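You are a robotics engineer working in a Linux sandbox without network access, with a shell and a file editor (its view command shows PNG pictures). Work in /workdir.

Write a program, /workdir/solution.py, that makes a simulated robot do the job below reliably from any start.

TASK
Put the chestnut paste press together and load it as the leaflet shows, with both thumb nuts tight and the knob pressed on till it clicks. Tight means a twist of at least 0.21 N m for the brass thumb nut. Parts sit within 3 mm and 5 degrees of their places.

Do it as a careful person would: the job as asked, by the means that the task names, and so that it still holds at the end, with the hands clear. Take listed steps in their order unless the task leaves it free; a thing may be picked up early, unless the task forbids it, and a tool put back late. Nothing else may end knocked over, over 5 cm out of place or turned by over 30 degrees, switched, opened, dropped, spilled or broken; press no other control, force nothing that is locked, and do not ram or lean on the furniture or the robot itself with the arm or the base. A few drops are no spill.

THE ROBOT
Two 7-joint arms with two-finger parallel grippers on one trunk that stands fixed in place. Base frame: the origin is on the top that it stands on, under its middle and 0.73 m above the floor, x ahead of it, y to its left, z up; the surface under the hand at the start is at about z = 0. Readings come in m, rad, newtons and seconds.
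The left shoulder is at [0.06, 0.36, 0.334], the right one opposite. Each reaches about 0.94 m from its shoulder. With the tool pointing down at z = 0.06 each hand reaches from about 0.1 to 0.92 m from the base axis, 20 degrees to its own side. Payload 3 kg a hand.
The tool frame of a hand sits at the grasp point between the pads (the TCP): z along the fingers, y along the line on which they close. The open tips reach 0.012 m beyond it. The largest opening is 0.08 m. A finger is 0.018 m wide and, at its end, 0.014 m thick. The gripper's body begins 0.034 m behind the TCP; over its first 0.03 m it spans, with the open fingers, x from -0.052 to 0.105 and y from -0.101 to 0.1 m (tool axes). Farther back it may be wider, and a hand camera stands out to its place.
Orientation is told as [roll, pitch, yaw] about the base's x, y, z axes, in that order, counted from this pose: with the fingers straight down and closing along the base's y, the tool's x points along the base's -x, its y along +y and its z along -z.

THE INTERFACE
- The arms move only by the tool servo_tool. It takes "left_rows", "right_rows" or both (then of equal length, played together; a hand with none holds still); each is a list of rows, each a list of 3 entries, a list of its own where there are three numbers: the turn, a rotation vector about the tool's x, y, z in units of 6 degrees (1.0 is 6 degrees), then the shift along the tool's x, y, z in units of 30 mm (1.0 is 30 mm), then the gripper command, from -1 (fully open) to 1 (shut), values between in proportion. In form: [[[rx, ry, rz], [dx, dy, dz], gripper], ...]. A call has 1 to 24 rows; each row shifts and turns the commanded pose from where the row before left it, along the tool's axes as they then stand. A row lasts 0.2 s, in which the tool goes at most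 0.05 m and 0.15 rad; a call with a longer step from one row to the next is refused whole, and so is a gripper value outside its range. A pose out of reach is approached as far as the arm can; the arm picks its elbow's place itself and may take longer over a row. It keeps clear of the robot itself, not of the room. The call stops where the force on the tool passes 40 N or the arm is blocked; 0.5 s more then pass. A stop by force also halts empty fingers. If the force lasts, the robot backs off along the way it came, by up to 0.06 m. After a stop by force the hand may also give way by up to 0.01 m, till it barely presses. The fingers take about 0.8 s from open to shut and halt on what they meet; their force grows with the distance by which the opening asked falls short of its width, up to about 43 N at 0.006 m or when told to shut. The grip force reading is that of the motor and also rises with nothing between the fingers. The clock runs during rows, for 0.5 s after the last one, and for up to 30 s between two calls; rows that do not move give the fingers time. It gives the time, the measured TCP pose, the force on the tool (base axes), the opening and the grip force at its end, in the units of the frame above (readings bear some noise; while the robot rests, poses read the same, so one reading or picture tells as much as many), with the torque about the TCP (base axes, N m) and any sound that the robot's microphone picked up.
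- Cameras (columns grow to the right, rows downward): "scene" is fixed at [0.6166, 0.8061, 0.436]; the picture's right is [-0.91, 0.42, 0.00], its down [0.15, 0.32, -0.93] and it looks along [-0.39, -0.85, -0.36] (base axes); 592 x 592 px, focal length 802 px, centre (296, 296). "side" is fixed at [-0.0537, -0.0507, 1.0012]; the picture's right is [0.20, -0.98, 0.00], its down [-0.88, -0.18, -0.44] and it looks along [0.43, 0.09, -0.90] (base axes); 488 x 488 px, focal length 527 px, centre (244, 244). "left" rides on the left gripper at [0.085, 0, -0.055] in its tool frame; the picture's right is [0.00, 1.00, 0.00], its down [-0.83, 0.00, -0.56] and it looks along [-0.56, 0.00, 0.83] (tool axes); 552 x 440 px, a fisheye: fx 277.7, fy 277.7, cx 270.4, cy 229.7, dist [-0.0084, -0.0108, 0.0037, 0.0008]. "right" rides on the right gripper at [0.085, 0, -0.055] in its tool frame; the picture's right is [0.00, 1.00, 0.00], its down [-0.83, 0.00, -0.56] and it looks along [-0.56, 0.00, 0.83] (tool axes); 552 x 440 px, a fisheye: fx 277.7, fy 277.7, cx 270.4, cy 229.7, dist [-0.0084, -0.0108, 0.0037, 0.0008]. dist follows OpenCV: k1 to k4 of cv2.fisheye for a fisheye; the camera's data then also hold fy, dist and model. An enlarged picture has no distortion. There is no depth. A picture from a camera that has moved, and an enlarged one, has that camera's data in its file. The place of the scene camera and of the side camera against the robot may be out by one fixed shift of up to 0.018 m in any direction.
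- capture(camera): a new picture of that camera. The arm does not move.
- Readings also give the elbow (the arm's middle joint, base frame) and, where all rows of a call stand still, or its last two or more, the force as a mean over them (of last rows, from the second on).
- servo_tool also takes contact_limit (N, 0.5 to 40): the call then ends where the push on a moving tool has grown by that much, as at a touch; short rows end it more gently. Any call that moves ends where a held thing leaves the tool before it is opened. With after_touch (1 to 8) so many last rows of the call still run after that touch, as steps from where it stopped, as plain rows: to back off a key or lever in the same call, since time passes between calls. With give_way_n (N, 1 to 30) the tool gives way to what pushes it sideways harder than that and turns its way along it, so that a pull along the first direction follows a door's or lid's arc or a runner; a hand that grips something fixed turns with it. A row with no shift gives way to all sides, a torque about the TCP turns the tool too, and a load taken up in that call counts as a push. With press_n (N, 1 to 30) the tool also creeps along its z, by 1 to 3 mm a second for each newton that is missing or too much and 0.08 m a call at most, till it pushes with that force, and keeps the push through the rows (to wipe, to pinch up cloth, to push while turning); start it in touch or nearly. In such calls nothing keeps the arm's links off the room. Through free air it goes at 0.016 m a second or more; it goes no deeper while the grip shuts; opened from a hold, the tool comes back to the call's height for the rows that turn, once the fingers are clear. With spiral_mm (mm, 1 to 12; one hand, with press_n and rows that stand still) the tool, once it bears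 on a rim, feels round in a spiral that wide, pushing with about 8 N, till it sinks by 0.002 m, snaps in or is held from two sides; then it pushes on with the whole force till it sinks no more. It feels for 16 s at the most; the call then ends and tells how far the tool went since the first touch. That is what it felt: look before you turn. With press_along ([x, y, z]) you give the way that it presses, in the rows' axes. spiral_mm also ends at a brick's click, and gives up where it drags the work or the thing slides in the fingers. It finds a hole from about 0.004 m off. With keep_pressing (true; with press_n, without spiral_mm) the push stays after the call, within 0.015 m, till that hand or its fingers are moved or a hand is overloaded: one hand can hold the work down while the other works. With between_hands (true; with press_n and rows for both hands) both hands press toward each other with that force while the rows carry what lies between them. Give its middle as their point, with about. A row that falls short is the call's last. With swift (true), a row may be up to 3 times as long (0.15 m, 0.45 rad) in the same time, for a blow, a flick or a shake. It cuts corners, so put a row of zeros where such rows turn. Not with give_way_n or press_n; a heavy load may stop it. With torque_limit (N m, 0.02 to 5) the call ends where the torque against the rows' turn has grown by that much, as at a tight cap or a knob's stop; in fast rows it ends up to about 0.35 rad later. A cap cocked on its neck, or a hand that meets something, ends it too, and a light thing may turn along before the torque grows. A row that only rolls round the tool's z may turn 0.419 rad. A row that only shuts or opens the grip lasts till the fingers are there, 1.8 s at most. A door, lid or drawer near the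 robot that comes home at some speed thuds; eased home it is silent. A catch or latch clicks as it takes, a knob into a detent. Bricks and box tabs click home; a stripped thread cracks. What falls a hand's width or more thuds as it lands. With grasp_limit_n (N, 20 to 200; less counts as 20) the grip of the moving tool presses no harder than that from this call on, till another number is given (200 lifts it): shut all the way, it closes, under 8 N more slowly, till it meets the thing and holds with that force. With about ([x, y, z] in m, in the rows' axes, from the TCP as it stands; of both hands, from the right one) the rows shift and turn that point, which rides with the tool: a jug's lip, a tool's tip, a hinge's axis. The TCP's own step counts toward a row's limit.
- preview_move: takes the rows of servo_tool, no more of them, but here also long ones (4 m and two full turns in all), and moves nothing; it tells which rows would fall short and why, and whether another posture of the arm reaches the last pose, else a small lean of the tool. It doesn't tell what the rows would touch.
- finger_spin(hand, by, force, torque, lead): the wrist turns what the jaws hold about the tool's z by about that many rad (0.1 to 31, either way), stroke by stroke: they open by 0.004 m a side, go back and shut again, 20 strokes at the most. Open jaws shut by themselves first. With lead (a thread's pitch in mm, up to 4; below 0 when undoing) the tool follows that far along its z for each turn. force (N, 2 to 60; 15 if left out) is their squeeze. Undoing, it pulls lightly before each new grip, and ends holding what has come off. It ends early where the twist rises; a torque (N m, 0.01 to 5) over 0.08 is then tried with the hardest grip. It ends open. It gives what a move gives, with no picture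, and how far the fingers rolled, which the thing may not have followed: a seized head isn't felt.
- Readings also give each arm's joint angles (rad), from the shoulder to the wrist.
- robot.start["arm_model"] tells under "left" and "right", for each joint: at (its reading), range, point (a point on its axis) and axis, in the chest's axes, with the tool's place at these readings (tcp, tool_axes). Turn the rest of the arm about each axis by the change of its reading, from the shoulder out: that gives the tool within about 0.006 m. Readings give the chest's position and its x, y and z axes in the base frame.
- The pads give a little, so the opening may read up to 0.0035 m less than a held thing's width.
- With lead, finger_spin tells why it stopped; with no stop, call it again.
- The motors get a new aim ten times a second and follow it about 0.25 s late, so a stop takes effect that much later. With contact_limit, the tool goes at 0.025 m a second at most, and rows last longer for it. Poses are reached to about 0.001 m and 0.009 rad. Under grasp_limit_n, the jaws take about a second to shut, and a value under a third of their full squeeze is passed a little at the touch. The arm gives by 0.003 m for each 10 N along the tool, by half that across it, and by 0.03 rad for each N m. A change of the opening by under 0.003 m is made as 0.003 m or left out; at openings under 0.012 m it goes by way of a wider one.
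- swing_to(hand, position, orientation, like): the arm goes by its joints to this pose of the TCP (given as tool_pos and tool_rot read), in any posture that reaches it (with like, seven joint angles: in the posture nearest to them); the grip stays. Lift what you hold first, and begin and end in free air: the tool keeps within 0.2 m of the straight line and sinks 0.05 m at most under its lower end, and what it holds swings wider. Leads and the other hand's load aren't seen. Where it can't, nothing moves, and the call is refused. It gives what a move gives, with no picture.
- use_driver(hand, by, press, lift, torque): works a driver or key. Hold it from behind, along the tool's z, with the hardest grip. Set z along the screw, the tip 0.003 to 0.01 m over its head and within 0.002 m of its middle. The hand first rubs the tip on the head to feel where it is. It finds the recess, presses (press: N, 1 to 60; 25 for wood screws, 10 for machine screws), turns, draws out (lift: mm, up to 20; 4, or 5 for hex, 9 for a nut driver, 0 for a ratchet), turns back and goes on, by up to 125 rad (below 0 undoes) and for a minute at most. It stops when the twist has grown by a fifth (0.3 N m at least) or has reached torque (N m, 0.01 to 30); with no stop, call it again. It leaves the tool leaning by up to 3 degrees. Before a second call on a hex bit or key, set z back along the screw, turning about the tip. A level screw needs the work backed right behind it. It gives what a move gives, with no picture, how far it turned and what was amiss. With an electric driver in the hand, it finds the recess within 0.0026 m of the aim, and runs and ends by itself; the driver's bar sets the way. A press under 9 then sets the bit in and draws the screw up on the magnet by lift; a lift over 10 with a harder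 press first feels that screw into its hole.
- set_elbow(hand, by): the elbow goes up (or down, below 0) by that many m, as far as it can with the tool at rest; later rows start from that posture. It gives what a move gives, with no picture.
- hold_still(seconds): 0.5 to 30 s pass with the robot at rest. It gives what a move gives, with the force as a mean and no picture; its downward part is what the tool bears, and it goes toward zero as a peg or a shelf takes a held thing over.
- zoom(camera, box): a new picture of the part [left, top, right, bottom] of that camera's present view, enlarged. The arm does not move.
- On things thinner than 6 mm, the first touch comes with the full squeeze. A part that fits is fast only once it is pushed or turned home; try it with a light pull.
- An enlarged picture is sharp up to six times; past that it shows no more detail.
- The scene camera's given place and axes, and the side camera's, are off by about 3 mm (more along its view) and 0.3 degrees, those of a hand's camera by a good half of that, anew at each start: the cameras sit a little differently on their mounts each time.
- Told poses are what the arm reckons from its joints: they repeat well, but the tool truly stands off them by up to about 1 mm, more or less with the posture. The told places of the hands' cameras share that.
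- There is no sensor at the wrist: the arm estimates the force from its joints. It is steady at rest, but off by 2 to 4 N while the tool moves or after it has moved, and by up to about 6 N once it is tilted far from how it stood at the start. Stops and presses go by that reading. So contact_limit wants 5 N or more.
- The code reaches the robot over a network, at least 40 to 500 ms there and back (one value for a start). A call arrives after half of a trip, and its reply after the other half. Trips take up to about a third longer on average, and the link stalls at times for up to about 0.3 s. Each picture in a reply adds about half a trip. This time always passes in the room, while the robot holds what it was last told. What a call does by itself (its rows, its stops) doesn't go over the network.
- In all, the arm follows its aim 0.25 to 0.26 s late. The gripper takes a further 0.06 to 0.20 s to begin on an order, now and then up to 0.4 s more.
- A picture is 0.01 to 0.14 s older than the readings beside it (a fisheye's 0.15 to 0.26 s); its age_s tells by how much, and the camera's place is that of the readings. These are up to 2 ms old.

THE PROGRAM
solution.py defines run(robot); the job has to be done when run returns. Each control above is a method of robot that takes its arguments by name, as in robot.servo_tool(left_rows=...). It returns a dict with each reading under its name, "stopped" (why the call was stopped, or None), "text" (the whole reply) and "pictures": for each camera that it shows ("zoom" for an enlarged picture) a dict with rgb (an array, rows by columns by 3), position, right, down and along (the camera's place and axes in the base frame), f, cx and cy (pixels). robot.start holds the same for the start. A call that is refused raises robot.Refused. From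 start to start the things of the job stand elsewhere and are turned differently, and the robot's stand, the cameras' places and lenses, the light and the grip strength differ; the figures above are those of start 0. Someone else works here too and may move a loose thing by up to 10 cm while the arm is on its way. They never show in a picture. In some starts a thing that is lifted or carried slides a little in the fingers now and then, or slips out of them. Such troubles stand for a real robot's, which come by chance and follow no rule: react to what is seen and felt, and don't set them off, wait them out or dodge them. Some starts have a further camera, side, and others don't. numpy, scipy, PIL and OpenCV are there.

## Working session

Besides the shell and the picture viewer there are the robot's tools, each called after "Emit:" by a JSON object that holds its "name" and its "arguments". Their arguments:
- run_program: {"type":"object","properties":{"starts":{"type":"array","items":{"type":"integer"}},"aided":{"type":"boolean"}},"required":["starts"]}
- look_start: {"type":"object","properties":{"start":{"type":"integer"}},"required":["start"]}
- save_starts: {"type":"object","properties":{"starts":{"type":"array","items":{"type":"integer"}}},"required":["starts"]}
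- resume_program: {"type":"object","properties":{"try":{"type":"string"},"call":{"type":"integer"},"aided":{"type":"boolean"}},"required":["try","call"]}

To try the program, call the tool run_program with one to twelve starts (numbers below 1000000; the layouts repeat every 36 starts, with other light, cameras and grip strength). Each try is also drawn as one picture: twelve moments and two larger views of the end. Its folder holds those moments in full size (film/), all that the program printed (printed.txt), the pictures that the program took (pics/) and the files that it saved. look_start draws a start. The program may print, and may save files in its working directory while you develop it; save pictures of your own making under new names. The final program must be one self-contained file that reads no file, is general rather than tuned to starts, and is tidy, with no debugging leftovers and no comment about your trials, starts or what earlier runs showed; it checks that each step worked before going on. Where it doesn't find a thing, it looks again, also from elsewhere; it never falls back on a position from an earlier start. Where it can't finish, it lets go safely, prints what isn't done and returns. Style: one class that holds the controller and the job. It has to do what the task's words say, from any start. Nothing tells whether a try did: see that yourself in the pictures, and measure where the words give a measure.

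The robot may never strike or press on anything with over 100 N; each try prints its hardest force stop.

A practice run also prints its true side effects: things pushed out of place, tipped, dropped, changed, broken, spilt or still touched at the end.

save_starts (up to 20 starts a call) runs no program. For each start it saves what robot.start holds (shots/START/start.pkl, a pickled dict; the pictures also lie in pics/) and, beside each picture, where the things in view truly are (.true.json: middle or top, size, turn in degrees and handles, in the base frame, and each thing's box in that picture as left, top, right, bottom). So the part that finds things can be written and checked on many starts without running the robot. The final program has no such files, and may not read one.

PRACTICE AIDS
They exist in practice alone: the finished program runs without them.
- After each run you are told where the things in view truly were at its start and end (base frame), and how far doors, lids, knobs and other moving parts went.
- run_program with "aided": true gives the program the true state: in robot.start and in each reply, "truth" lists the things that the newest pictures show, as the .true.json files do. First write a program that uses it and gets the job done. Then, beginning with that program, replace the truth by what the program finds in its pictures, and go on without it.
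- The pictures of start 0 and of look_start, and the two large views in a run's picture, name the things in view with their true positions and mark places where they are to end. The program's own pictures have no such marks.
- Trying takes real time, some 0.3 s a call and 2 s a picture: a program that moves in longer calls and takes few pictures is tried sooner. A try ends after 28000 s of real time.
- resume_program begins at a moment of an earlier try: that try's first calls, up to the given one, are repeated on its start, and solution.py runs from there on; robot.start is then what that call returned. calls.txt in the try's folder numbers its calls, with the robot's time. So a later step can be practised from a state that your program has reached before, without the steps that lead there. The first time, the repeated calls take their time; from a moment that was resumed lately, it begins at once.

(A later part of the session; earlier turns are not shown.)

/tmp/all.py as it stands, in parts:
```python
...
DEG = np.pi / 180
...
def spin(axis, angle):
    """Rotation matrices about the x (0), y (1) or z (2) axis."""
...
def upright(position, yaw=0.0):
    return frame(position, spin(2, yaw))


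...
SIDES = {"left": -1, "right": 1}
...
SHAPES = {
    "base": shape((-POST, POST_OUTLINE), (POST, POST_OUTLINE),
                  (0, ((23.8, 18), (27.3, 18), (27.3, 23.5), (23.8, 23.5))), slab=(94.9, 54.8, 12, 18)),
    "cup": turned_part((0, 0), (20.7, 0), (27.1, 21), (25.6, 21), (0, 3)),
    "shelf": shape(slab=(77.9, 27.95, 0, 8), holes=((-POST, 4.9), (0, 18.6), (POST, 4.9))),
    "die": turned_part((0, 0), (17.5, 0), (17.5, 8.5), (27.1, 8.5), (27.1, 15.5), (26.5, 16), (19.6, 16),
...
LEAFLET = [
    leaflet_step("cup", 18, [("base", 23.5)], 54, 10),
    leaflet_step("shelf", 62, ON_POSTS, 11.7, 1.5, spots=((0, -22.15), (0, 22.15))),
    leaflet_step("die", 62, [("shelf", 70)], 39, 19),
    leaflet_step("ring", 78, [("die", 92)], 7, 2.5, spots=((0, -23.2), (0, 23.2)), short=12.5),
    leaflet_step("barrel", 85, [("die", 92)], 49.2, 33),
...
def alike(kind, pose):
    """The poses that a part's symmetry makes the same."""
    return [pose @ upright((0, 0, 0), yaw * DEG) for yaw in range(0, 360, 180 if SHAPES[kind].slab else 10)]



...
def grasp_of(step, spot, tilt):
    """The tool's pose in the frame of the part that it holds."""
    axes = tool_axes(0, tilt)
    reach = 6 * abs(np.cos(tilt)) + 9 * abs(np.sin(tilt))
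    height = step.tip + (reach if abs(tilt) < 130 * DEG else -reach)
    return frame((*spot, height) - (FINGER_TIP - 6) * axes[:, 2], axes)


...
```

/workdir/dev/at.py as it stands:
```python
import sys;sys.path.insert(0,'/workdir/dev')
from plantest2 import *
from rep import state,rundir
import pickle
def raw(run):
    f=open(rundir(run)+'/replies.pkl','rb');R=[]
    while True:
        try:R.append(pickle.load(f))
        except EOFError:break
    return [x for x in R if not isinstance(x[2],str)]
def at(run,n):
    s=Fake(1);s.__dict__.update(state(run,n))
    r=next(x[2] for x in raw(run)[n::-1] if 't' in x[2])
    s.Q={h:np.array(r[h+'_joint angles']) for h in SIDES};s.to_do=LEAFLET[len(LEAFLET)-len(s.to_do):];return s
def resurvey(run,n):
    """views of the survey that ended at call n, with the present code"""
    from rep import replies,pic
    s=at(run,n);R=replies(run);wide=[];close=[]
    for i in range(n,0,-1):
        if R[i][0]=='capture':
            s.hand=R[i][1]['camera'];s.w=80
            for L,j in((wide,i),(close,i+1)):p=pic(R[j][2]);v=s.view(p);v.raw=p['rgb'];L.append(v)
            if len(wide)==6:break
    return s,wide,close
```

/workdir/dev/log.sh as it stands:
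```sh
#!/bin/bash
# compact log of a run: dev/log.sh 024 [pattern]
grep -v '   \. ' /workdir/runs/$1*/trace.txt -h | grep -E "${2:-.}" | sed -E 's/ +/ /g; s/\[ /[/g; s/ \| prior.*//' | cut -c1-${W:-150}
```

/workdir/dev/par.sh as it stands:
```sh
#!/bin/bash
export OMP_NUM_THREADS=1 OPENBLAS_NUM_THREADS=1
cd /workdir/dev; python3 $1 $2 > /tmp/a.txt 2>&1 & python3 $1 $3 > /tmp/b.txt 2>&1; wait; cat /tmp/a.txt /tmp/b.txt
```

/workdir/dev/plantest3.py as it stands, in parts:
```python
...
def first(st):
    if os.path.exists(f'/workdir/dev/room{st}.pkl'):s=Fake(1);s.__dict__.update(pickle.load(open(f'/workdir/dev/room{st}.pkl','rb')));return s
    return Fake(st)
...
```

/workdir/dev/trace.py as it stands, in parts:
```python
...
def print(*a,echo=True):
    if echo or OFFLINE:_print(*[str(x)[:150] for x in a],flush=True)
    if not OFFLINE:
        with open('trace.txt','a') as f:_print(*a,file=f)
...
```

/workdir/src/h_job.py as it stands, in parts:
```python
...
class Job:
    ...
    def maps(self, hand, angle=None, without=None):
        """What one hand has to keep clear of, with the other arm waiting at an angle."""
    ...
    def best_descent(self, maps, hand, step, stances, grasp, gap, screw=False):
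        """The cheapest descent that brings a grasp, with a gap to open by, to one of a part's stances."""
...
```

View /workdir/pics/a.png

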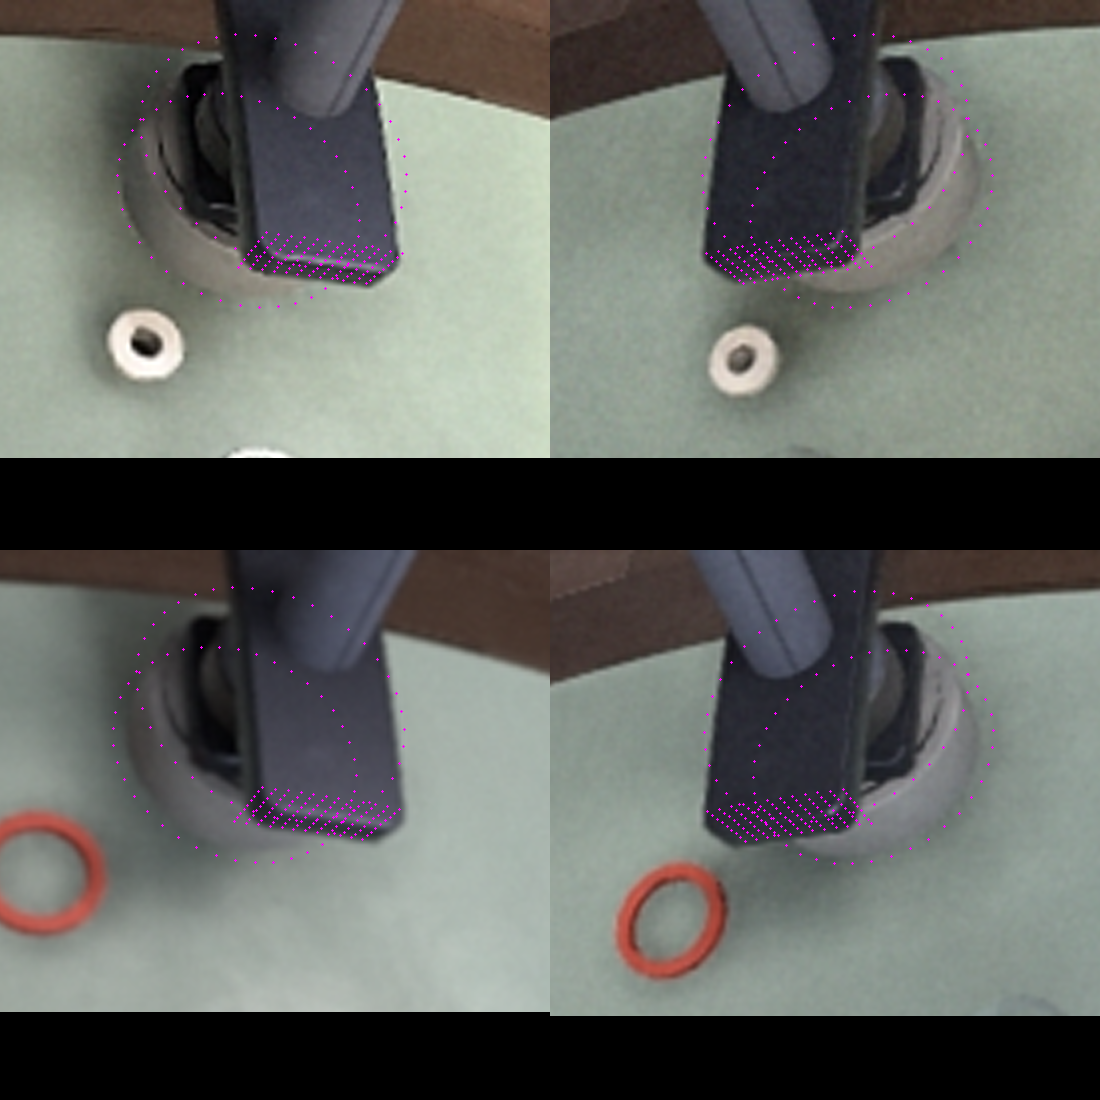

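```bash
cd /workdir && cat > dev/scan.py <<'EOF'
from plantest3 import *
s=first(10);s.loose=[]
M={h:s.maps(h,-1.5) for h in SIDES}
for kind in sys.argv[1:]:
  step=next(x for x in LEAFLET if x.kind==kind);print(kind)
  for a in(0,10,20,30,45,60,80,100):
   pose=upright(spin(2,a*DEG)@(73+SHAPES[kind].radius,0,0));print('  ',a,end=': ')
   for t in (24,-24,30,-30,36,-36,42,-42,48,54,60):
    c=[w.cost for h in SIDES for spot in step.spots for w in [s.best_descent(M[h],h,step,alike(kind,pose),grasp_of(step,spot,t*DEG),12)] if w]
    if c:print(f'{t}:{min(c):.0f}',end=' ')
   print()
EOF
dev/par.sh scan.py "nut ring" "cup knob"
```

```text
nut
   0: 54:11 
   10: 54:6 
   20: 54:3 
   30: 54:2 
   45: -24:13 -30:4 48:5 54:2 
   60: -24:4 -30:3 36:4 42:3 48:2 54:2 
   80: -24:4 -30:3 36:5 42:2 48:4 54:5 
   100: -24:7 -30:5 36:12 42:5 
ring
   0: -24:7 30:9 -30:2 36:4 42:3 48:2 
   10: 24:9 -24:4 30:4 -30:2 36:3 42:2 48:1 
   20: 24:5 -24:2 30:3 -30:2 36:2 42:1 48:1 
   30: 24:5 -24:2 30:2 -30:2 36:2 42:2 48:1 
   45: 24:3 -24:2 30:2 -30:1 36:1 42:1 48:1 
   60: 24:5 -24:3 30:3 -30:1 36:1 42:1 48:1 
   80: 24:4 -24:3 30:3 -30:2 36:2 42:2 48:2 
   100: 24:8 -24:4 30:4 -30:3 36:4 42:3 48:4 
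cup
   0: -30:7 48:4 54:2 
   10: -30:6 48:4 54:2 
   20: -30:5 48:3 54:1 
   30: 24:14 -24:14 -30:4 48:2 54:1 
   45: 24:13 -24:3 30:11 -30:2 36:10 42:4 48:1 54:1 
   60: 24:6 -24:3 30:3 -30:2 36:2 42:2 48:2 54:2 
   80: -24:3 30:5 -30:3 36:2 42:2 48:2 54:2 
   100: -24:5 30:7 -30:4 36:4 42:4 
knob
   0: 48:11 54:4 
   10: 54:4 
   20: 54:2 
   30: 48:3 54:1 
   45: -24:6 -30:4 42:10 48:2 54:2 
   60: -24:4 -30:2 36:4 42:2 48:2 54:2 
   80: -24:4 -30:3 36:3 42:2 48:2 54:4 
   100: -24:6 -30:4 36:5 42:4 
```

```bash
cd /workdir && dev/e <<'EOF'
sub('G','[0, 12, -12, 24, -24, 36, -36, 48, 60]','[0, 12, -12, 24, -24, -30, 36, -36, 48, 54, 60]')
EOF
grep -n "^ONLY" solution.py; python3 -c "import solution"
```

```text
1973:ONLY=99
```

Emit:
{"name": "run_program", "arguments": {"starts": [11,10], "aided": true}}

```text
start 11: the program ran to its end; ended at 2330 s after 1197 calls; force stops 0; side effects: none; picture: runs/035_start11/film.png
truly, at the start (base frame, m): press base middle [0.27, 0.413, 0.089], turned 168.0 degrees; catch cup middle [0.194, 0.08, 0.01], turned 178.0 degrees; barrel shelf middle [0.211, 0.548, 0.019], turned -1.0 degrees; perforated die middle [0.274, 0.253, 0.015], turned -69.0 degrees; red seal ring middle [0.389, -0.002, 0.004], turned 34.0 degrees; clear barrel middle [0.035, 0.129, 0.025], turned -57.0 degrees; chestnut paste roll middle [0.274, 0.181, 0.018], turned -1.0 degrees; piston middle [0.278, 0.116, 0.043], turned -102.0 degrees; long sleeve middle [0.42, 0.583, 0.053], turned -85.0 degrees; long sleeve middle [0.425, 0.527, 0.053], turned -85.0 degrees; top bar middle [0.214, 0.634, 0.02], turned -1.0 degrees; guide bush middle [0.098, 0.24, 0.009], turned -174.0 degrees; brass thumb nut middle [0.204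, 0.163, 0.007], turned -140.0 degrees; brass thumb nut middle [0.523, 0.016, 0.007], turned -162.0 degrees; round knob middle [0.296, -0.014, 0.013], turned -78.0 degrees; peg block middle [0.422, 0.555, 0.015], turned -85.0 degrees
truly, at the end (base frame, m): press base middle [0.344, 0.41, 0.089], turned 160.0 degrees; catch cup middle [0.345, 0.41, 0.028], turned -32.0 degrees; barrel shelf middle [0.344, 0.41, 0.066], turned 160.0 degrees; perforated die middle [0.344, 0.411, 0.077], turned -178.0 degrees; red seal ring middle [0.344, 0.411, 0.082], turned -29.0 degrees; clear barrel middle [0.344, 0.411, 0.11], turned 142.0 degrees; chestnut paste roll middle [0.343, 0.409, 0.109], turned 138.0 degrees; piston middle [0.344, 0.41, 0.169], turned 108.0 degrees; long sleeve middle [0.402, 0.389, 0.111], turned -74.0 degrees; long sleeve middle [0.286, 0.432, 0.111], turned -135.0 degrees; top bar middle [0.344, 0.41, 0.157], turned -20.0 degrees; guide bush middle [0.343, 0.41, 0.161], turned -94.0 degrees; brass thumb nut middle [0.204, 0.163, 0.007], turned -140.0 degrees; brass thumb nut middle [0.402, 0.389, 0.169], turned -174.0 degrees; round knob middle [0.296, -0.014, 0.013], turned -78.0 degrees
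truly, parts that move: window sash turns from 0 (shut) to 80 (open) degrees: 0 at the start, 0 to 0 on the way, 0 at the end
solution.py:415: RuntimeWarning: overflow encountered in multiply
  return cv2.distanceTransform((~mask).astype(np.uint8), cv2.DIST_L2, 5) * CELL <= margin
shelf: the hand can't bring it down
shelf: the hand can't bring it down
paste: the fingers did not close on it
paste: the fingers did not close on it
paste: the fingers did not close on it
nut: no hand can bring it to its place
nut: no hand can bring it to its place
nut: no hand can bring it to its place
nut: no hand can bring it to its place
nut: no hand can bring it to its place
nut: no hand can bring it to its place
nut: no hand can bring it to its place
nut: no hand can bring it to its place
nut: no hand can bring it to its place
Not done: nut, knob

start 10: the program ran to its end; ended at 1494 s after 786 calls; force stops 0; side effects: cp paste broken; picture: runs/035_start10/film.png
truly, at the start (base frame, m): press base middle [0.298, 0.2, 0.089], turned -81.0 degrees; catch cup middle [0.414, -0.233, 0.01], turned -99.0 degrees; barrel shelf middle [0.263, 0.389, 0.019], turned -13.0 degrees; perforated die middle [0.171, 0.108, 0.015], turned -124.0 degrees; red seal ring middle [0.26, 0.023, 0.004], turned 96.0 degrees; clear barrel middle [0.154, -0.01, 0.025], turned 28.0 degrees; chestnut paste roll middle [0.489, -0.17, 0.018], turned 172.0 degrees; piston middle [0.41, -0.084, 0.043], turned -118.0 degrees; long sleeve middle [0.416, 0.459, 0.053], turned -75.0 degrees; long sleeve middle [0.43, 0.405, 0.053], turned -75.0 degrees; top bar middle [0.282, 0.473, 0.02], turned -13.0 degrees; guide bush middle [0.08, -0.047, 0.009], turned 150.0 degrees; brass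 thumb nut middle [0.142, -0.191, 0.007], turned 104.0 degrees; brass thumb nut middle [0.264, -0.143, 0.007], turned 37.0 degrees; round knob middle [0.594, -0.059, 0.013], turned -48.0 degrees; press leaflet middle [0.58, 0.223, 0.133], turned -87.0 degrees
truly, at the end (base frame, m): press base middle [0.298, 0.2, 0.089], turned -81.0 degrees; catch cup middle [0.298, 0.199, 0.028], turned -120.0 degrees; barrel shelf middle [0.297, 0.2, 0.066], turned -81.0 degrees; perforated die middle [0.298, 0.2, 0.077], turned 145.0 degrees; red seal ring middle [0.297, 0.2, 0.082], turned 26.0 degrees; clear barrel middle [0.297, 0.2, 0.11], turned -82.0 degrees; chestnut paste roll middle [0.296, 0.202, 0.109], turned -80.0 degrees; piston middle [0.297, 0.2, 0.169], turned -9.0 degrees; long sleeve middle [0.289, 0.261, 0.111], turned -56.0 degrees; long sleeve middle [0.308, 0.138, 0.111], turned -65.0 degrees; top bar middle [0.298, 0.2, 0.157], turned -81.0 degrees; guide bush middle [0.08, -0.047, 0.009], turned 150.0 degrees; brass thumb nut middle [0.142, -0.191, 0.007], turned 104.0 degrees; brass thumb nut middle [0.264, -0.143, 0.007], turned 37.0 degrees; round knob middle [0.594, -0.059, 0.013], turned -48.0 degrees
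truly, parts that move: window handle turns from 0 (shut) to 90 (open) degrees: 0 at the start, 0 to 0 on the way, 0 at the end
solution.py:415: RuntimeWarning: overflow encountered in multiply
  return cv2.distanceTransform((~mask).astype(np.uint8), cv2.DIST_L2, 5) * CELL <= margin
paste: the fingers did not close on it
bush: the bush is not where it was
bush: the bush is not where it was
bush: the bush is not where it was
bush: no hand can bring it to its place
bush: no hand can bring it to its place
bush: no hand can bring it to its place
bush: no hand can bring it to its place
bush: no hand can bring it to its place
bush: no hand can bring it to its place
Not done: bush, nut, nut, knob
```

```bash
cd /workdir && W=170 dev/log.sh 035_start10 "paste|bush|HOVER|REFUSED|^[a-zN]" | grep -v "=====" | cut -c1-170 | head -40; grep -B6 "fingers did not close" runs/035_start1[01]/trace.txt -h | sed -E 's/ +/ /g; s/\[ /[/g' | cut -c1-150
```

```text
#35 43s SURVEY cpu 32 base [296.3 200.5] 99 shelf(261,389):0.71 bar(279,473):0.69 ring(258,23):0.85 die(169,109):0.64 paste(489,-170):0.69 bush(78,-47):0.70 nut(265,-144)
#195 315s PLAN paste cost 1.4 right tilt 0 pick 0.8 put 0.7 cpu 1
#200 322s PART paste moved [-0.1 -1.3 0. ] like 0.62 ERR paste [2.1 -0. -0.5] lean 1.0/0
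#203 326s PART paste moved [-0.8 1.9 0. ] like 0.43 ERR paste [0.1 0.4 -0.5] lean 1.0/0
paste: the fingers did not close on it
#237 371s SURVEY cpu 26 base [296. 200.4] 99 bar(279,473):0.68 paste(488,-171):0.67 bush(78,-47):0.67 nut(263,-144):0.68 nut(142,-194):0.60 knob(593,-59):0.70 piston(409,
#237 371s PLAN paste cost 3.2 right tilt 0 pick 2.0 put 0.7 cpu 1
#247 417s PART paste moved [3.1 -1.9 0. ] like 0.48 ERR paste [-1.5 -1.4 -0.5] lean 0.3/0
#250 421s PART paste moved [-2.1 1.3 0. ] like 0.33 ERR paste [0.6 0.2 -0.5] lean 1.0/0
#258 433s LOAD paste change [0. 0.1 1.8] [-0. -0.7 -0. ] sup 0.48 ERR paste [0.7 0.1 -2. ] lean 0.5/0
#261 437s LOAD paste change [1. -0.1 -0.3] [0.1 -0.5 -0. ] sup 0.38 ERR paste [0.9 -0.2 -1.6] lean 0.3/0
#273 454s SEAT paste sup 0.28 off [0.3 -0.2 -0.5] ERR paste [0.1 -0. -0. ] lean 0.9/0
#410 667s PLAN bush cost 13.3 left tilt 36 pick 3.5 put 2.3 cpu 3
#415 676s PART bush moved [0. 0. 0.] like 0.00 ERR bush [-1. 1.7 -0.7] lean 0.0/0
bush: the bush is not where it was
#445 713s SURVEY cpu 29 base [296.3 200.8] 99 bush(67,-46,L54):0.61 nut(264,-144):0.68 nut(142,-194):0.60 knob(593,-59):0.67
#445 713s PLAN bush cost 11.9 right tilt 37 pick 11.3 put 0.7 RELAY[480. -90.] cpu 1
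#450 749s PART bush moved [1.6 0.8 -0.3] like 0.49 ERR bush [-6.1 2. 0.4] lean 51.3/0
#453 754s PART bush moved [0. 0. 0.] like 0.09 ERR bush [-6. 2.1 0.7] lean 51.3/0
bush: the bush is not where it was
#483 792s SURVEY cpu 31 base [296.3 200.7] 99 bush(81,-48,L175):0.50 nut(264,-144):0.71 nut(143,-194):0.63 knob(593,-59):0.67
#483 792s PLAN bush cost 18.9 left tilt 33 pick 9.6 put 0.9 RELAY[304.4 -67.6] cpu 1
#489 832s PART bush moved [-0. 3.4 0. ] like 0.39 ERR bush [-2.5 -1.7 0.1] lean 174.8/0
#492 836s PART bush moved [0. 0. 0.] like 0.03 ERR bush [-2.5 -1.7 0.1] lean 174.8/0
bush: the bush is not where it was
#552 942s SURVEY cpu 91 base [296.4 201.1] 99 bush(65,-46,L62):0.49 nut(143,-194):0.64 nut(263,-144):0.62 knob(594,-59):0.70
#552 942s PLAN bush cost inf cpu 1
#552 942s PLAN bush cost inf cpu 1
#552 942s PLAN bush cost inf cpu 1
#552 942s PLAN bush cost inf cpu 1
#552 942s PLAN bush cost inf cpu 1
#552 942s PLAN bush cost inf cpu 1
#552 942s PLAN bush cost inf cpu 1
#552 942s PLAN bush cost inf cpu 1
#552 942s PLAN bush cost inf cpu 1
#552 942s PLAN bush cost inf cpu 1
#552 942s PLAN bush cost inf cpu 1
#552 942s PLAN bush cost inf cpu 1
#552 942s PLAN bush cost inf cpu 1
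#552 942s PLAN bush cost inf cpu 1
#201 324s . r go_down<take [489.8 -172.8 95.1] w=48.3 F [0.2 0.1 -0.3] 
#202 326s . r go_down<take [489.2 -172.6 72.9] w=48.3 F [0.5 -0.8 -0.4] 
#203 326s PART paste moved [-0.8 1.9 0. ] like 0.43 ERR paste [0.1 0.4 -0.5] lean 1.0/0
#204 328s . r take [489.5 -170.5 52.1] w=48.3 F [-0.6 0.3 0.2] 
#205 330s . r take [487.9 -171.2 37.5] w=48.3 F [-0.4 -0.1 -0.2] 
#206 332s . r grip<take [488. -171.1 37.7] w=26.7 F [-0.6 0. -1. ] STOP the held thing left the tool; the commanded pose is now the 
paste: the fingers did not close on it
--
#504 1006s . r go_down<take [275.4 182.8 96.6] w=50.0 F [0.3 1. -0.6] 
#505 1009s . r go_down<take [274.1 182.8 71.3] w=50.0 F [1.6 1.9 -0.2] 
#506 1009s PART paste moved [-0.5 0.4 0. ] like 0.42 ERR paste [0.6 -0.6 -0.4] lean 0.4/0
#507 1011s . r take [274.4 182.7 52.2] w=50.0 F [0.8 0.7 -0.5] 
#508 1012s . r take [274.2 183.2 38.3] w=50.0 F [1.5 1.6 -0.8] 
#509 1014s . r grip<take [274.3 183.4 38.7] w=28.4 F [1.6 1.7 -0.5] STOP the held thing left the tool; the commanded pose is now the 
paste: the fingers did not close on it
--
#552 1104s . r go_down<take [273.3 182.2 96.7] w=48.4 F [1.5 1.8 -0.9] 
#553 1106s . r go_down<take [273.7 182.5 72.3] w=48.4 F [0.6 0.5 0.1] 
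#554 1106s PART paste moved [0.4 1. 0. ] like 0.30 ERR paste [0. -0.3 -0.5] lean 0.5/0
#555 1108s . r take [273.3 182.3 51.8] w=48.4 F [1. 2.3 0.4] 
#556 1109s . r take [273.2 183.4 38.2] w=48.4 F [1. 2.6 0.3] 
#557 1111s . r grip<take [273.2 183.4 38.1] w=28.1 F [0.9 2.4 0.7] STOP the held thing left the tool; the commanded pose is now the 
paste: the fingers did not close on it
--
#595 1193s . l go_down<take [274.3 180.6 97.4] w=49.3 F [2.2 0. -0.9] 
#596 1195s . l go_down<take [274.4 181.1 71.9] w=49.3 F [1.1 -0.4 -3.1] 
#597 1195s PART paste moved [-0.8 0. 0. ] like 0.46 ERR paste [-0.9 0.3 -0.7] lean 0.6/0
#598 1197s . l take [272.6 180.8 52.5] w=49.3 F [1.6 1.2 -1.7] 
#599 1198s . l take [273.6 181.4 38.7] w=49.3 F [0.8 0.6 -2. ] 
#600 1200s . l grip<take [273.6 181.4 38.6] w=28.3 F [0.6 0.5 -1.8] STOP the held thing left the tool; the commanded pose is now the 
paste: the fingers did not close on it
```

```bash
cd /workdir && W=130 dev/log.sh 035_start11 "ROOM|SURVEY|HOVER|REFUSED|^[a-zN]" | head -44; grep -E " drag" runs/035_start11/trace.txt | sed -E 's/ +/ /g; s/\[ /[/g' | cut -c1-150
```

```text
#36 42s SURVEY cpu 33 base [268.7 414.2] 168 shelf(208,549):0.81 bar(211,635):0.76 ring(388,-0):0.94 die(272,254):0.74 paste(273,1
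#70 124s PLAN ROOM shelf cpu 57
#94 192s PLAN ROOM drag left [210.8 430.3 98.3] [-0.3 -0.9 -0.3] by [98.1 19.5 0. ] to [362.8 417.7] 154 cpu 30
#136 285s SURVEY cpu 32 base [342.4 411.2] 160 shelf(509,-59):0.84 bar(211,635):0.76 ring(388,-0):0.94 die(272,254):0.76 paste(273
#156 358s HOVER refused [-2.3 1.3 2.2 2.8 -0.9 1.5 -3. ] [-2.3 1.3 2.2 2.8 -0.9 1.5 -3. ] [-2. 0.3 1.4 2.9 -1.1 0.4 -3. ]
#159 360s HOVER refused [-2.3 1.3 2.2 2.8 -0.9 1.5 -3. ] [-2.3 1.3 2.2 2.8 -0.9 1.5 -3. ] [-2. 0.3 1.4 2.9 -1.1 0.4 -3. ]
#162 362s HOVER refused [-2.3 1.3 2.2 2.8 -0.9 1.5 -3. ] [-2.3 1.3 2.2 2.8 -0.9 1.5 -3. ] [-2. 0.3 1.4 2.9 -1.1 0.4 -3. ]
#165 364s HOVER refused [-2.3 1.3 2.2 2.8 -0.9 1.5 -3. ] [-2.3 1.3 2.2 2.8 -0.9 1.5 -3. ] [-2. 0.3 1.4 2.9 -1.1 0.4 -3. ]
shelf: the hand can't bring it down
#208 428s SURVEY cpu 31 base [342.3 411.2] 160 shelf(389,-89):0.83 bar(211,635):0.76 ring(388,-0):0.94 die(272,254):0.75 paste(273
#253 540s HOVER refused [-2.2 1.4 2.2 2.9 -0.9 1.5 -2.8] [-2.3 1.3 2.2 2.9 -0.9 1.5 -2.8] [-2. 0.5 1.5 3. -1.3 0.5 -2.7]
#256 542s HOVER refused [-2.2 1.4 2.2 2.9 -0.9 1.5 -2.8] [-2.3 1.3 2.2 2.9 -0.9 1.5 -2.8] [-2. 0.5 1.5 3. -1.3 0.5 -2.7]
#259 544s HOVER refused [-2.2 1.4 2.2 2.9 -0.9 1.5 -2.8] [-2.3 1.3 2.2 2.9 -0.9 1.5 -2.8] [-2. 0.5 1.5 3. -1.3 0.5 -2.7]
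#262 546s HOVER refused [-2.2 1.4 2.2 2.9 -0.9 1.5 -2.8] [-2.3 1.3 2.2 2.9 -0.9 1.5 -2.8] [-2. 0.5 1.5 3. -1.3 0.5 -2.7]
shelf: the hand can't bring it down
#305 613s SURVEY cpu 31 base [342.5 411.1] 160 shelf(389,90):0.87 bar(211,635):0.76 ring(388,-0):0.94 die(272,254):0.77 paste(273,
 REFUSED swing_to it found no way there; nothing moved
 REFUSED swing_to it found no way there; nothing moved
#422 853s HOVER refused [-0.5 1.3 2.3 2.8 -0.6 1.7 0.8] [-0.5 1.3 2.3 2.8 -0.6 1.7 0.8] [-0. 0.5 1.3 3. -1.1 0.5 0.8]
#426 862s HOVER refused [-0.4 1.3 2.4 2.8 -0.7 1.8 0.4] [-0.4 1.3 2.4 2.8 -0.7 1.8 0.4] [0.1 0.3 1.3 3. -1.1 0.5 0.4]
paste: the fingers did not close on it
#541 1054s SURVEY cpu 26 base [342.2 410.9] 161 bar(211,635):0.77 paste(272,183):0.85 bush(97,240):0.89 nut(522,17):0.84 nut(203,1
paste: the fingers did not close on it
#589 1155s SURVEY cpu 26 base [342.2 411.1] 161 bar(211,635):0.77 paste(272,183):0.87 bush(97,240):0.89 nut(203,164):0.87 nut(523,
paste: the fingers did not close on it
#630 1239s SURVEY cpu 25 base [342.2 410.9] 160 bar(211,634):0.76 paste(272,183):0.86 bush(97,240):0.89 nut(203,164):0.87 nut(522,
#820 1562s HOVER refused [0.2 0.2 1.3 2.3 0.4 0.4 -1. ] [0.2 0.2 1.3 2.3 0.4 0.4 -1. ] [0.9 0.8 0.5 2.2 -0.5 -0.1 -0.5]
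nut: no hand can bring it to its place
#989 1858s SURVEY cpu 16 base [342.1 410.6] 160 nut(203,164):0.87 knob(295,-13):0.79
nut: no hand can bring it to its place
#1018 1922s SURVEY cpu 17 base [342.1 410.6] 160 nut(203,164):0.83 knob(295,-13):0.79
nut: no hand can bring it to its place
#1047 1984s SURVEY cpu 18 base [342.2 410.8] 160 nut(203,165):0.83 knob(295,-13):0.79
nut: no hand can bring it to its place
#1076 2045s SURVEY cpu 18 base [342.2 410.6] 160 nut(203,164):0.83 knob(295,-13):0.79
nut: no hand can bring it to its place
#1105 2106s SURVEY cpu 17 base [342.2 410.6] 160 nut(203,164):0.87 knob(295,-13):0.79
nut: no hand can bring it to its place
#1134 2169s SURVEY cpu 17 base [342. 410.7] 160 nut(203,164):0.83 knob(295,-13):0.79
nut: no hand can bring it to its place
#1163 2231s SURVEY cpu 17 base [342.1 410.6] 160 nut(203,164):0.87 knob(295,-13):0.78
nut: no hand can bring it to its place
#1192 2293s SURVEY cpu 19 base [342.1 410.6] 160 nut(203,164):0.87 knob(295,-13):0.79
nut: no hand can bring it to its place
#94 192s PLAN ROOM drag left [210.8 430.3 98.3] [-0.3 -0.9 -0.3] by [98.1 19.5 0. ] to [362.8 417.7] 154 cpu 30
#102 238s . l drag [209.6 429.6 99.2] w=48.0 F [1.1 -2.7 -5.5] 
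#104 244s . l drag [300. 447.3 100.7] w=0.0 F [0.7 -3.5 -3.8] STOP the held thing left the tool; the commanded pose is now the 
#106 250s . l drag [299.3 447.3 209.1] w=48.2 F [2.1 -3.5 -2.8] 
```

```bash
cd /workdir && dev/py <<'EOF'
from plantest3 import *
for run,L in (('035_start10',(206,207,253,254,255)),('035_start11',(509,510,557,558,600,601,103,104))):
    R=raw(run)
    for i in L:
        n,k,r=R[i];h='left' if 'left_rows' in k else 'right'
        print(run,i,n,'dt',round(r['t']-R[i-1][2]['t'],2),'ask',round((1-k[h+'_rows'][0][2])*40,1) if n=='servo_tool' else '',r[h+'_opening'],r[h+'_gripper_force'],r['stopped'])
for run in ('031_start1','034_start3','034_start6','030_start2','035_start11'):
    R=raw(run)
    for i,(n,k,r) in enumerate(R):
        for h in SIDES:
            if h+'_rows' in k and n=='servo_tool' and abs(k[h+'_rows'][0][2]-(1-33/40))<1e-6 and R[i-1][2].get(h+'_opening',0)>.04:print(run,i,h,'dt',round(r['t']-R[i-1][2]['t'],2),round(r[h+'_opening']*1000,1),r[h+'_gripper_force'])
EOF
cp solution.py /tmp/solution_dev.py
cat > solution.py <<'EOF'
import numpy as np
def run(robot):
    def row(w,dz=0,n=1,**k):
        r=robot.servo_tool(right_rows=[[[0,0,0],[0,0,-dz/30/n],1-w/40]]*n,**k)
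        print(w,dz,'t',r['t'],'w',round(r['right_opening']*1000,1),'F',r['right_gripper_force'],str(r['stopped'])[:30]);return r
    def look():
        r=robot.capture(camera='right');print([t for t in r['truth'] if 'paste' in t['name']])
    look()
    row(42);row(38.5);row(38.5);row(35.3);row(35.3);row(35.3);row(35.3,10,3);look();row(35.3,-10,3)
    row(42);row(37.5);row(34.3);row(34.3);row(34.3);row(42);row(36.5);row(33.3);row(33.3);row(33.3);look()
    row(48,grasp_limit_n=200);row(35);row(35);row(35);look()
EOF
```

```text
035_start10 206 servo_tool dt 1.8 ask 33.0 0.0267 13.9 stopped in row 1 (right hand): the held thing left the tool; the commanded pose is now the measured one
035_start10 207 servo_tool dt 0.9 ask 34.7 0.0351 0.1 None
035_start10 253 servo_tool dt 1.8 ask 33.0 0.0333 2.0 None
035_start10 254 servo_tool dt 3.1 ask 33.0 0.0333 2.1 None
035_start10 255 swing_to dt 2.4 ask  0.0333 2.2 None
035_start11 509 servo_tool dt 1.5 ask 33.0 0.0284 13.8 stopped in row 1 (right hand): the held thing left the tool; the commanded pose is now the measured one
035_start11 510 servo_tool dt 0.8 ask 36.4 0.0359 0.0 None
035_start11 557 servo_tool dt 1.7 ask 33.0 0.0281 12.3 stopped in row 1 (right hand): the held thing left the tool; the commanded pose is now the measured one
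035_start11 558 servo_tool dt 0.9 ask 36.1 0.0363 0.0 None
035_start11 600 servo_tool dt 1.6 ask 33.0 0.0283 12.7 stopped in row 1 (left hand): the held thing left the tool; the commanded pose is now the measured one
035_start11 601 servo_tool dt 0.8 ask 36.3 0.0362 0.0 None
035_start11 103 servo_tool dt 1.3 ask 0.0 0.0078 25.8 None
035_start11 104 servo_tool dt 5.1 ask 0.0 0.0 20.1 stopped in row 24 (left hand): the held thing left the tool; the commanded pose is now the measured one
031_start1 368 left dt 1.3 33.6 1.4
034_start3 261 left dt 1.1 32.9 3.5
034_start3 313 left dt 1.4 33.5 2.6
034_start6 288 right dt 1.8 32.4 3.1
030_start2 375 right dt 1.6 32.6 0.1
035_start11 509 right dt 1.5 28.4 13.8
035_start11 557 right dt 1.7 28.1 12.3
035_start11 600 left dt 1.6 28.3 12.7
035_start11 642 right dt 1.4 32.2 2.4
```

Emit:
{"name": "resume_program", "arguments": {"try": "035_start10", "call": 205, "aided": true}}

```text
start 10: the program ran to its end; ended at 357 s after 26 calls; force stops 0; side effects: none; picture: runs/036_start10/film.png
truly, at the start (base frame, m): press base middle [0.298, 0.2, 0.089], turned -81.0 degrees; catch cup middle [0.414, -0.233, 0.01], turned -99.0 degrees; barrel shelf middle [0.263, 0.389, 0.019], turned -13.0 degrees; perforated die middle [0.171, 0.108, 0.015], turned -124.0 degrees; red seal ring middle [0.26, 0.023, 0.004], turned 96.0 degrees; clear barrel middle [0.154, -0.01, 0.025], turned 28.0 degrees; chestnut paste roll middle [0.489, -0.17, 0.018], turned 172.0 degrees; piston middle [0.41, -0.084, 0.043], turned -118.0 degrees; long sleeve middle [0.416, 0.459, 0.053], turned -75.0 degrees; long sleeve middle [0.43, 0.405, 0.053], turned -75.0 degrees; top bar middle [0.282, 0.473, 0.02], turned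 -13.0 degrees; guide bush middle [0.08, -0.047, 0.009], turned 150.0 degrees; brass thumb nut middle [0.142, -0.191, 0.007], turned 104.0 degrees; brass thumb nut middle [0.264, -0.143, 0.007], turned 37.0 degrees; round knob middle [0.594, -0.059, 0.013], turned -48.0 degrees; press leaflet middle [0.58, 0.223, 0.133], turned -87.0 degrees
truly, at the end (base frame, m): press base middle [0.298, 0.2, 0.089], turned -81.0 degrees; catch cup middle [0.298, 0.199, 0.028], turned -120.0 degrees; barrel shelf middle [0.297, 0.2, 0.066], turned -81.0 degrees; perforated die middle [0.298, 0.2, 0.077], turned 145.0 degrees; red seal ring middle [0.297, 0.2, 0.082], turned 26.0 degrees; clear barrel middle [0.297, 0.2, 0.11], turned -82.0 degrees; chestnut paste roll middle [0.488, -0.17, 0.018], turned 173.0 degrees; piston middle [0.41, -0.084, 0.043], turned -118.0 degrees; long sleeve middle [0.416, 0.459, 0.053], turned -75.0 degrees; long sleeve middle [0.43, 0.405, 0.053], turned -75.0 degrees; top bar middle [0.282, 0.473, 0.02], turned -13.0 degrees; guide bush middle [0.08, -0.047, 0.009], turned 150.0 degrees; brass thumb nut middle [0.142, -0.191, 0.007], turned 104.0 degrees; brass thumb nut middle [0.264, -0.143, 0.007], turned 37.0 degrees; round knob middle [0.594, -0.059, 0.013], turned -48.0 degrees; paste board middle [0.406, 0.015, 0.002], turned -90.0 degrees
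truly, parts that move: window handle turns from 0 (shut) to 90 (open) degrees: 0 at the start, 0 to 0 on the way, 0 at the end
[{'name': 'chestnut paste roll', 'centre': [0.489, -0.17, 0.018], 'size': [0.037, 0.037, 0.035], 'yaw': 172.0, 'tilt': 0, 'foot_top_z': [0.0, 0.035]}, {'name': 'paste board', 'centre': [0.406, 0.015, 0.002], 'size': [0.056, 0.056, 0.004], 'yaw': -90.0, 'tilt': 0, 'foot_top_z': [0.0, 0.004]}]
42 0 t 331.7 w 42.0 F 0.0 None
38.5 0 t 333.2 w 38.1 F 0.0 None
38.5 0 t 334.1 w 38.1 F 0.1 None
35.3 0 t 335.4 w 35.1 F 0.7 stopped in row 1 (right hand):
35.3 0 t 336.4 w 35.1 F 1.1 None
35.3 0 t 337.3 w 35.1 F 1.4 None
35.3 10 t 338.6 w 35.1 F 1.1 None
[{'name': 'chestnut paste roll', 'centre': [0.488, -0.17, 0.027], 'size': [0.037, 0.037, 0.035], 'yaw': 172.0, 'tilt': 0, 'foot_top_z': [0.009, 0.044]}, {'name': 'paste board', 'centre': [0.406, 0.015, 0.002], 'size': [0.056, 0.056, 0.004], 'yaw': -90.0, 'tilt': 0, 'foot_top_z': [0.0, 0.004]}]
35.3 -10 t 340.3 w 35.1 F 1.0 None
42 0 t 341.4 w 42.3 F 0.0 None
37.5 0 t 342.5 w 37.2 F 0.1 None
34.3 0 t 343.9 w 34.5 F 1.3 None
34.3 0 t 344.9 w 34.5 F 1.2 None
34.3 0 t 345.8 w 34.5 F 1.6 None
42 0 t 347.3 w 41.4 F 0.0 None
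36.5 0 t 348.4 w 36.6 F 0.2 None
33.3 0 t 349.7 w 33.3 F 2.7 stopped in row 1 (right hand):
33.3 0 t 350.6 w 33.3 F 2.1 None
33.3 0 t 351.5 w 33.3 F 2.2 None
[{'name': 'chestnut paste roll', 'centre': [0.488, -0.17, 0.018], 'size': [0.037, 0.037, 0.035], 'yaw': 172.0, 'tilt': 0, 'foot_top_z': [0.0, 0.035]}, {'name': 'paste board', 'centre': [0.406, 0.015, 0.002], 'size': [0.056, 0.056, 0.004], 'yaw': -90.0, 'tilt': 0, 'foot_top_z': [0.0, 0.004]}]
48 0 t 353.0 w 48.3 F 0.1 None
35 0 t 354.1 w 30.9 F 20.9 None
35 0 t 355.6 w 35.1 F 0.1 None
35 0 t 356.5 w 35.1 F 0.0 None
[{'name': 'chestnut paste roll', 'centre': [0.488, -0.17, 0.018], 'size': [0.037, 0.037, 0.035], 'yaw': 173.0, 'tilt': 0, 'foot_top_z': [0.0, 0.035]}, {'name': 'paste board', 'centre': [0.406, 0.015, 0.002], 'size': [0.056, 0.056, 0.004], 'yaw': -90.0, 'tilt': 0, 'foot_top_z': [0.0, 0.004]}]
```

```bash
cd /workdir && cat > solution.py <<'EOF'
import numpy as np
def run(robot):
    def row(w,dz=0,n=1,**k):
        r=robot.servo_tool(right_rows=[[[0,0,0],[0,0,-dz/30/n],1-w/40]]*n,**k)
        print(w,dz,'w',round(r['right_opening']*1000,1),'F',r['right_gripper_force'],r['right_contact_force'][2],'STOP' if r['stopped'] else '',end=' | ');return r
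    def look():
        r=robot.capture(camera='right');print([(t['centre'],t['tilt'],t['size']) for t in r['truth'] if 'roll' in t['name']])
    row(42);row(38.3);row(38.3,14,4);look()
    for w in(34.5,33.5,32.5):
        row(w);row(w,-14,12);look();row(w,20,4);row(w,-40/4,1);row(w,10,1);look();row(w,-20,8);row(38.5);row(38.5,14,4);look()
    row(42);row(42,-14,4)
    for w in(36.5,36.3,36.1,36,36):
        row(w);row(w,10,3);look();row(w,-10,3);row(42)
EOF
```

```text
(no output)
```

Emit:
{"name": "resume_program", "arguments": {"try": "035_start10", "call": 205, "aided": true}}

```text
start 10: the program ran to its end; ended at 408 s after 64 calls; force stops 0; side effects: none; picture: runs/037_start10/film.png
truly, at the start (base frame, m): press base middle [0.298, 0.2, 0.089], turned -81.0 degrees; catch cup middle [0.414, -0.233, 0.01], turned -99.0 degrees; barrel shelf middle [0.263, 0.389, 0.019], turned -13.0 degrees; perforated die middle [0.171, 0.108, 0.015], turned -124.0 degrees; red seal ring middle [0.26, 0.023, 0.004], turned 96.0 degrees; clear barrel middle [0.154, -0.01, 0.025], turned 28.0 degrees; chestnut paste roll middle [0.489, -0.17, 0.018], turned 172.0 degrees; piston middle [0.41, -0.084, 0.043], turned -118.0 degrees; long sleeve middle [0.416, 0.459, 0.053], turned -75.0 degrees; long sleeve middle [0.43, 0.405, 0.053], turned -75.0 degrees; top bar middle [0.282, 0.473, 0.02], turned -13.0 degrees; guide bush middle [0.08, -0.047, 0.009], turned 150.0 degrees; brass thumb nut middle [0.142, -0.191, 0.007], turned 104.0 degrees; brass thumb nut middle [0.264, -0.143, 0.007], turned 37.0 degrees; round knob middle [0.594, -0.059, 0.013], turned -48.0 degrees; press leaflet middle [0.58, 0.223, 0.133], turned -87.0 degrees
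truly, at the end (base frame, m): press base middle [0.298, 0.2, 0.089], turned -81.0 degrees; catch cup middle [0.298, 0.199, 0.028], turned -120.0 degrees; barrel shelf middle [0.297, 0.2, 0.066], turned -81.0 degrees; perforated die middle [0.298, 0.2, 0.077], turned 145.0 degrees; red seal ring middle [0.297, 0.2, 0.082], turned 26.0 degrees; clear barrel middle [0.297, 0.2, 0.11], turned -82.0 degrees; chestnut paste roll middle [0.489, -0.17, 0.018], turned 174.0 degrees; piston middle [0.41, -0.084, 0.043], turned -118.0 degrees; long sleeve middle [0.416, 0.459, 0.053], turned -75.0 degrees; long sleeve middle [0.43, 0.405, 0.053], turned -75.0 degrees; top bar middle [0.282, 0.473, 0.02], turned -13.0 degrees; guide bush middle [0.08, -0.047, 0.009], turned 150.0 degrees; brass thumb nut middle [0.142, -0.191, 0.007], turned 104.0 degrees; brass thumb nut middle [0.264, -0.143, 0.007], turned 37.0 degrees; round knob middle [0.594, -0.059, 0.013], turned -48.0 degrees; paste board middle [0.406, 0.015, 0.002], turned -90.0 degrees
42 0 w 42.0 F 0.0 -0.3  | 38.3 0 w 38.1 F 0.0 -0.4  | 38.3 14 w 38.1 F 0.1 -2.8  | [([0.489, -0.17, 0.018], 0, [0.037, 0.037, 0.035])]
34.5 0 w 33.9 F 0.0 -2.7  | 34.5 -14 w 34.2 F 0.5 9.1  | [([0.49, -0.17, 0.015], 1, [0.037, 0.037, 0.035])]
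34.5 20 w 33.9 F 0.1 -3.2  | 34.5 -10.0 w 33.9 F 0.2 -0.1  | 34.5 10 w 33.9 F 0.1 -2.4  | [([0.489, -0.17, 0.018], 0, [0.037, 0.037, 0.035])]
34.5 -20 w 34.2 F 0.0 8.6  | 38.5 0 w 38.4 F 0.1 0.7  | 38.5 14 w 38.4 F 0.0 -2.3  | [([0.489, -0.17, 0.018], 0, [0.037, 0.037, 0.035])]
33.5 0 w 33.3 F 0.1 -2.0  | 33.5 -14 w 33.3 F 0.6 9.4  | [([0.489, -0.17, 0.015], 0, [0.037, 0.037, 0.035])]
33.5 20 w 33.3 F 0.0 -2.7  | 33.5 -10.0 w 33.3 F 0.0 0.7  | 33.5 10 w 33.3 F 0.1 -2.8  | [([0.488, -0.17, 0.018], 0, [0.037, 0.037, 0.035])]
33.5 -20 w 33.3 F 0.6 9.7  | 38.5 0 w 38.4 F 0.1 -1.3  | 38.5 14 w 38.4 F 0.1 -2.6  | [([0.489, -0.17, 0.018], 0, [0.037, 0.037, 0.035])]
32.5 0 w 33.3 F 0.0 -2.6  | 32.5 -14 w 33.6 F 1.1 10.8  | [([0.489, -0.17, 0.015], 0, [0.037, 0.037, 0.035])]
32.5 20 w 33.3 F 0.2 -2.0  | 32.5 -10.0 w 33.3 F 0.3 1.2  | 32.5 10 w 33.3 F 0.0 -2.7  | [([0.488, -0.17, 0.018], 0, [0.037, 0.037, 0.035])]
32.5 -20 w 33.6 F 0.9 9.4  | 38.5 0 w 38.7 F 0.1 -0.3  | 38.5 14 w 38.7 F 0.0 -1.4  | [([0.489, -0.17, 0.018], 0, [0.037, 0.037, 0.035])]
42 0 w 41.7 F 0.0 -1.8  | 42 -14 w 41.7 F 0.1 0.1  | 36.5 0 w 36.9 F 0.0 0.0  | 36.5 10 w 36.6 F 0.0 -3.4  | [([0.489, -0.17, 0.018], 0, [0.037, 0.037, 0.035])]
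36.5 -10 w 36.9 F 0.8 0.2  | 42 0 w 41.7 F 0.1 0.1  | 36.3 0 w 36.9 F 0.0 0.2  | 36.3 10 w 36.9 F 0.1 -2.3  | [([0.489, -0.17, 0.018], 0, [0.037, 0.037, 0.035])]
36.3 -10 w 36.9 F 0.3 0.4  | 42 0 w 41.7 F 0.1 0.4  | 36.1 0 w 36.9 F 0.1 0.3  | 36.1 10 w 36.9 F 0.1 -1.6  | [([0.489, -0.17, 0.018], 0, [0.037, 0.037, 0.035])]
36.1 -10 w 36.9 F 0.1 1.1  | 42 0 w 41.7 F 0.0 1.0  | 36 0 w 36.9 F 0.0 0.9  | 36 10 w 36.9 F 0.1 -3.1  | [([0.489, -0.17, 0.018], 0, [0.037, 0.037, 0.035])]
36 -10 w 36.9 F 0.1 0.5  | 42 0 w 41.7 F 0.0 0.6  | 36 0 w 36.9 F 0.0 0.6  | 36 10 w 36.9 F 0.1 -3.2  | [([0.489, -0.17, 0.018], 0, [0.037, 0.037, 0.035])]
36 -10 w 36.9 F 0.1 0.1  | 42 0 w 41.7 F 0.0 0.1  |
```

```bash
cd /workdir && cat > solution.py <<'EOF'
import numpy as np,time
def run(robot):
    def row(w,**k):
        return robot.servo_tool(right_rows=[[[0,0,0],[0,0,0],1-w/40]],**k)
    for a,b,lim in((37.6,34.4,20),(37.6,34.4,200),(36.9,33.7,200),(36.9,33.7,20)):
        print('\n',a,b,lim,end=': ')
        for k in range(14):
            row(48+k%3*.4,grasp_limit_n=lim);r0=row(a);time.sleep(.013*k);r=row(b)
            print(round(r0['right_opening']*1000,1),round(r['right_opening']*1000,1),r['right_gripper_force'],'S' if r['stopped'] else '',end='| ')
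    row(48)
EOF
```

```text
(no output)
```

Emit:
{"name": "resume_program", "arguments": {"try": "035_start10", "call": 205}}

```text
start 10: the program ran to its end; ended at 545 s after 169 calls; force stops 0; side effects: cp paste broken; picture: runs/038_start10/film.png
truly, at the start (base frame, m): press base middle [0.298, 0.2, 0.089], turned -81.0 degrees; catch cup middle [0.414, -0.233, 0.01], turned -99.0 degrees; barrel shelf middle [0.263, 0.389, 0.019], turned -13.0 degrees; perforated die middle [0.171, 0.108, 0.015], turned -124.0 degrees; red seal ring middle [0.26, 0.023, 0.004], turned 96.0 degrees; clear barrel middle [0.154, -0.01, 0.025], turned 28.0 degrees; chestnut paste roll middle [0.489, -0.17, 0.018], turned 172.0 degrees; piston middle [0.41, -0.084, 0.043], turned -118.0 degrees; long sleeve middle [0.416, 0.459, 0.053], turned -75.0 degrees; long sleeve middle [0.43, 0.405, 0.053], turned -75.0 degrees; top bar middle [0.282, 0.473, 0.02], turned -13.0 degrees; guide bush middle [0.08, -0.047, 0.009], turned 150.0 degrees; brass thumb nut middle [0.142, -0.191, 0.007], turned 104.0 degrees; brass thumb nut middle [0.264, -0.143, 0.007], turned 37.0 degrees; round knob middle [0.594, -0.059, 0.013], turned -48.0 degrees; press leaflet middle [0.58, 0.223, 0.133], turned -87.0 degrees
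truly, at the end (base frame, m): press base middle [0.298, 0.2, 0.089], turned -81.0 degrees; catch cup middle [0.298, 0.199, 0.028], turned -120.0 degrees; barrel shelf middle [0.297, 0.2, 0.066], turned -81.0 degrees; perforated die middle [0.298, 0.2, 0.077], turned 145.0 degrees; red seal ring middle [0.297, 0.2, 0.082], turned 26.0 degrees; clear barrel middle [0.297, 0.2, 0.11], turned -82.0 degrees; chestnut paste roll middle [0.486, -0.171, 0.018], turned 174.0 degrees; piston middle [0.41, -0.084, 0.043], turned -118.0 degrees; long sleeve middle [0.416, 0.459, 0.053], turned -75.0 degrees; long sleeve middle [0.43, 0.405, 0.053], turned -75.0 degrees; top bar middle [0.282, 0.473, 0.02], turned -13.0 degrees; guide bush middle [0.08, -0.047, 0.009], turned 150.0 degrees; brass thumb nut middle [0.142, -0.191, 0.007], turned 104.0 degrees; brass thumb nut middle [0.264, -0.143, 0.007], turned 37.0 degrees; round knob middle [0.594, -0.059, 0.013], turned -48.0 degrees; paste board middle [0.406, 0.015, 0.002], turned -90.0 degrees

 37.6 34.4 20: 38.1 34.5 1.6 S| 38.4 34.8 1.5 | 38.7 32.1 4.1 S| 38.1 34.5 1.1 S| 38.4 34.8 1.2 | 37.2 34.5 1.2 | 37.5 34.8 1.2 | 38.7 33.0 2.3 S| 39.0 34.5 0.9 | 38.4 34.8 1.4 | 39.0 33.3 2.1 S| 38.4 34.8 1.7 | 37.5 32.1 4.0 S| 37.8 34.2 1.7 S| 
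 37.6 34.4 200: 37.2 34.5 1.0 | 37.5 32.1 3.9 S| 37.8 34.2 1.6 S| 37.2 34.5 1.5 | 37.5 32.1 3.3 S| 37.8 34.2 1.3 S| 37.2 34.5 1.1 | 37.5 32.1 3.7 S| 37.8 34.2 1.6 S| 37.2 34.5 0.7 | 37.5 32.1 4.4 S| 37.8 34.2 1.6 S| 37.2 34.5 0.8 | 37.5 32.1 4.4 S| 
 36.9 33.7 200: 36.9 43.5 0.2 S| 36.6 34.2 1.7 | 37.2 31.8 4.7 S| 36.6 34.2 2.1 | 37.2 33.9 2.4 S| 36.9 34.2 2.0 | 37.2 33.6 2.2 S| 36.9 34.2 1.4 | 37.2 33.9 2.0 S| 36.9 33.3 0.5 S| 36.9 34.2 1.0 | 37.2 33.9 0.1 S| 36.9 34.2 0.1 | 37.2 34.2 0.4 | 
 36.9 33.7 20: 36.9 33.9 0.7 | 36.9 33.9 0.8 | 36.6 33.6 0.6 | 37.2 33.3 0.5 | 36.9 34.2 0.6 | 36.0 33.3 0.6 | 38.4 33.6 0.5 | 36.6 33.6 0.7 | 37.2 33.3 0.3 | 39.3 33.6 0.1 | 38.4 33.6 0.3 | 38.4 33.6 0.6 | 37.2 33.3 0.2 | 38.4 33.6 0.6 |
```

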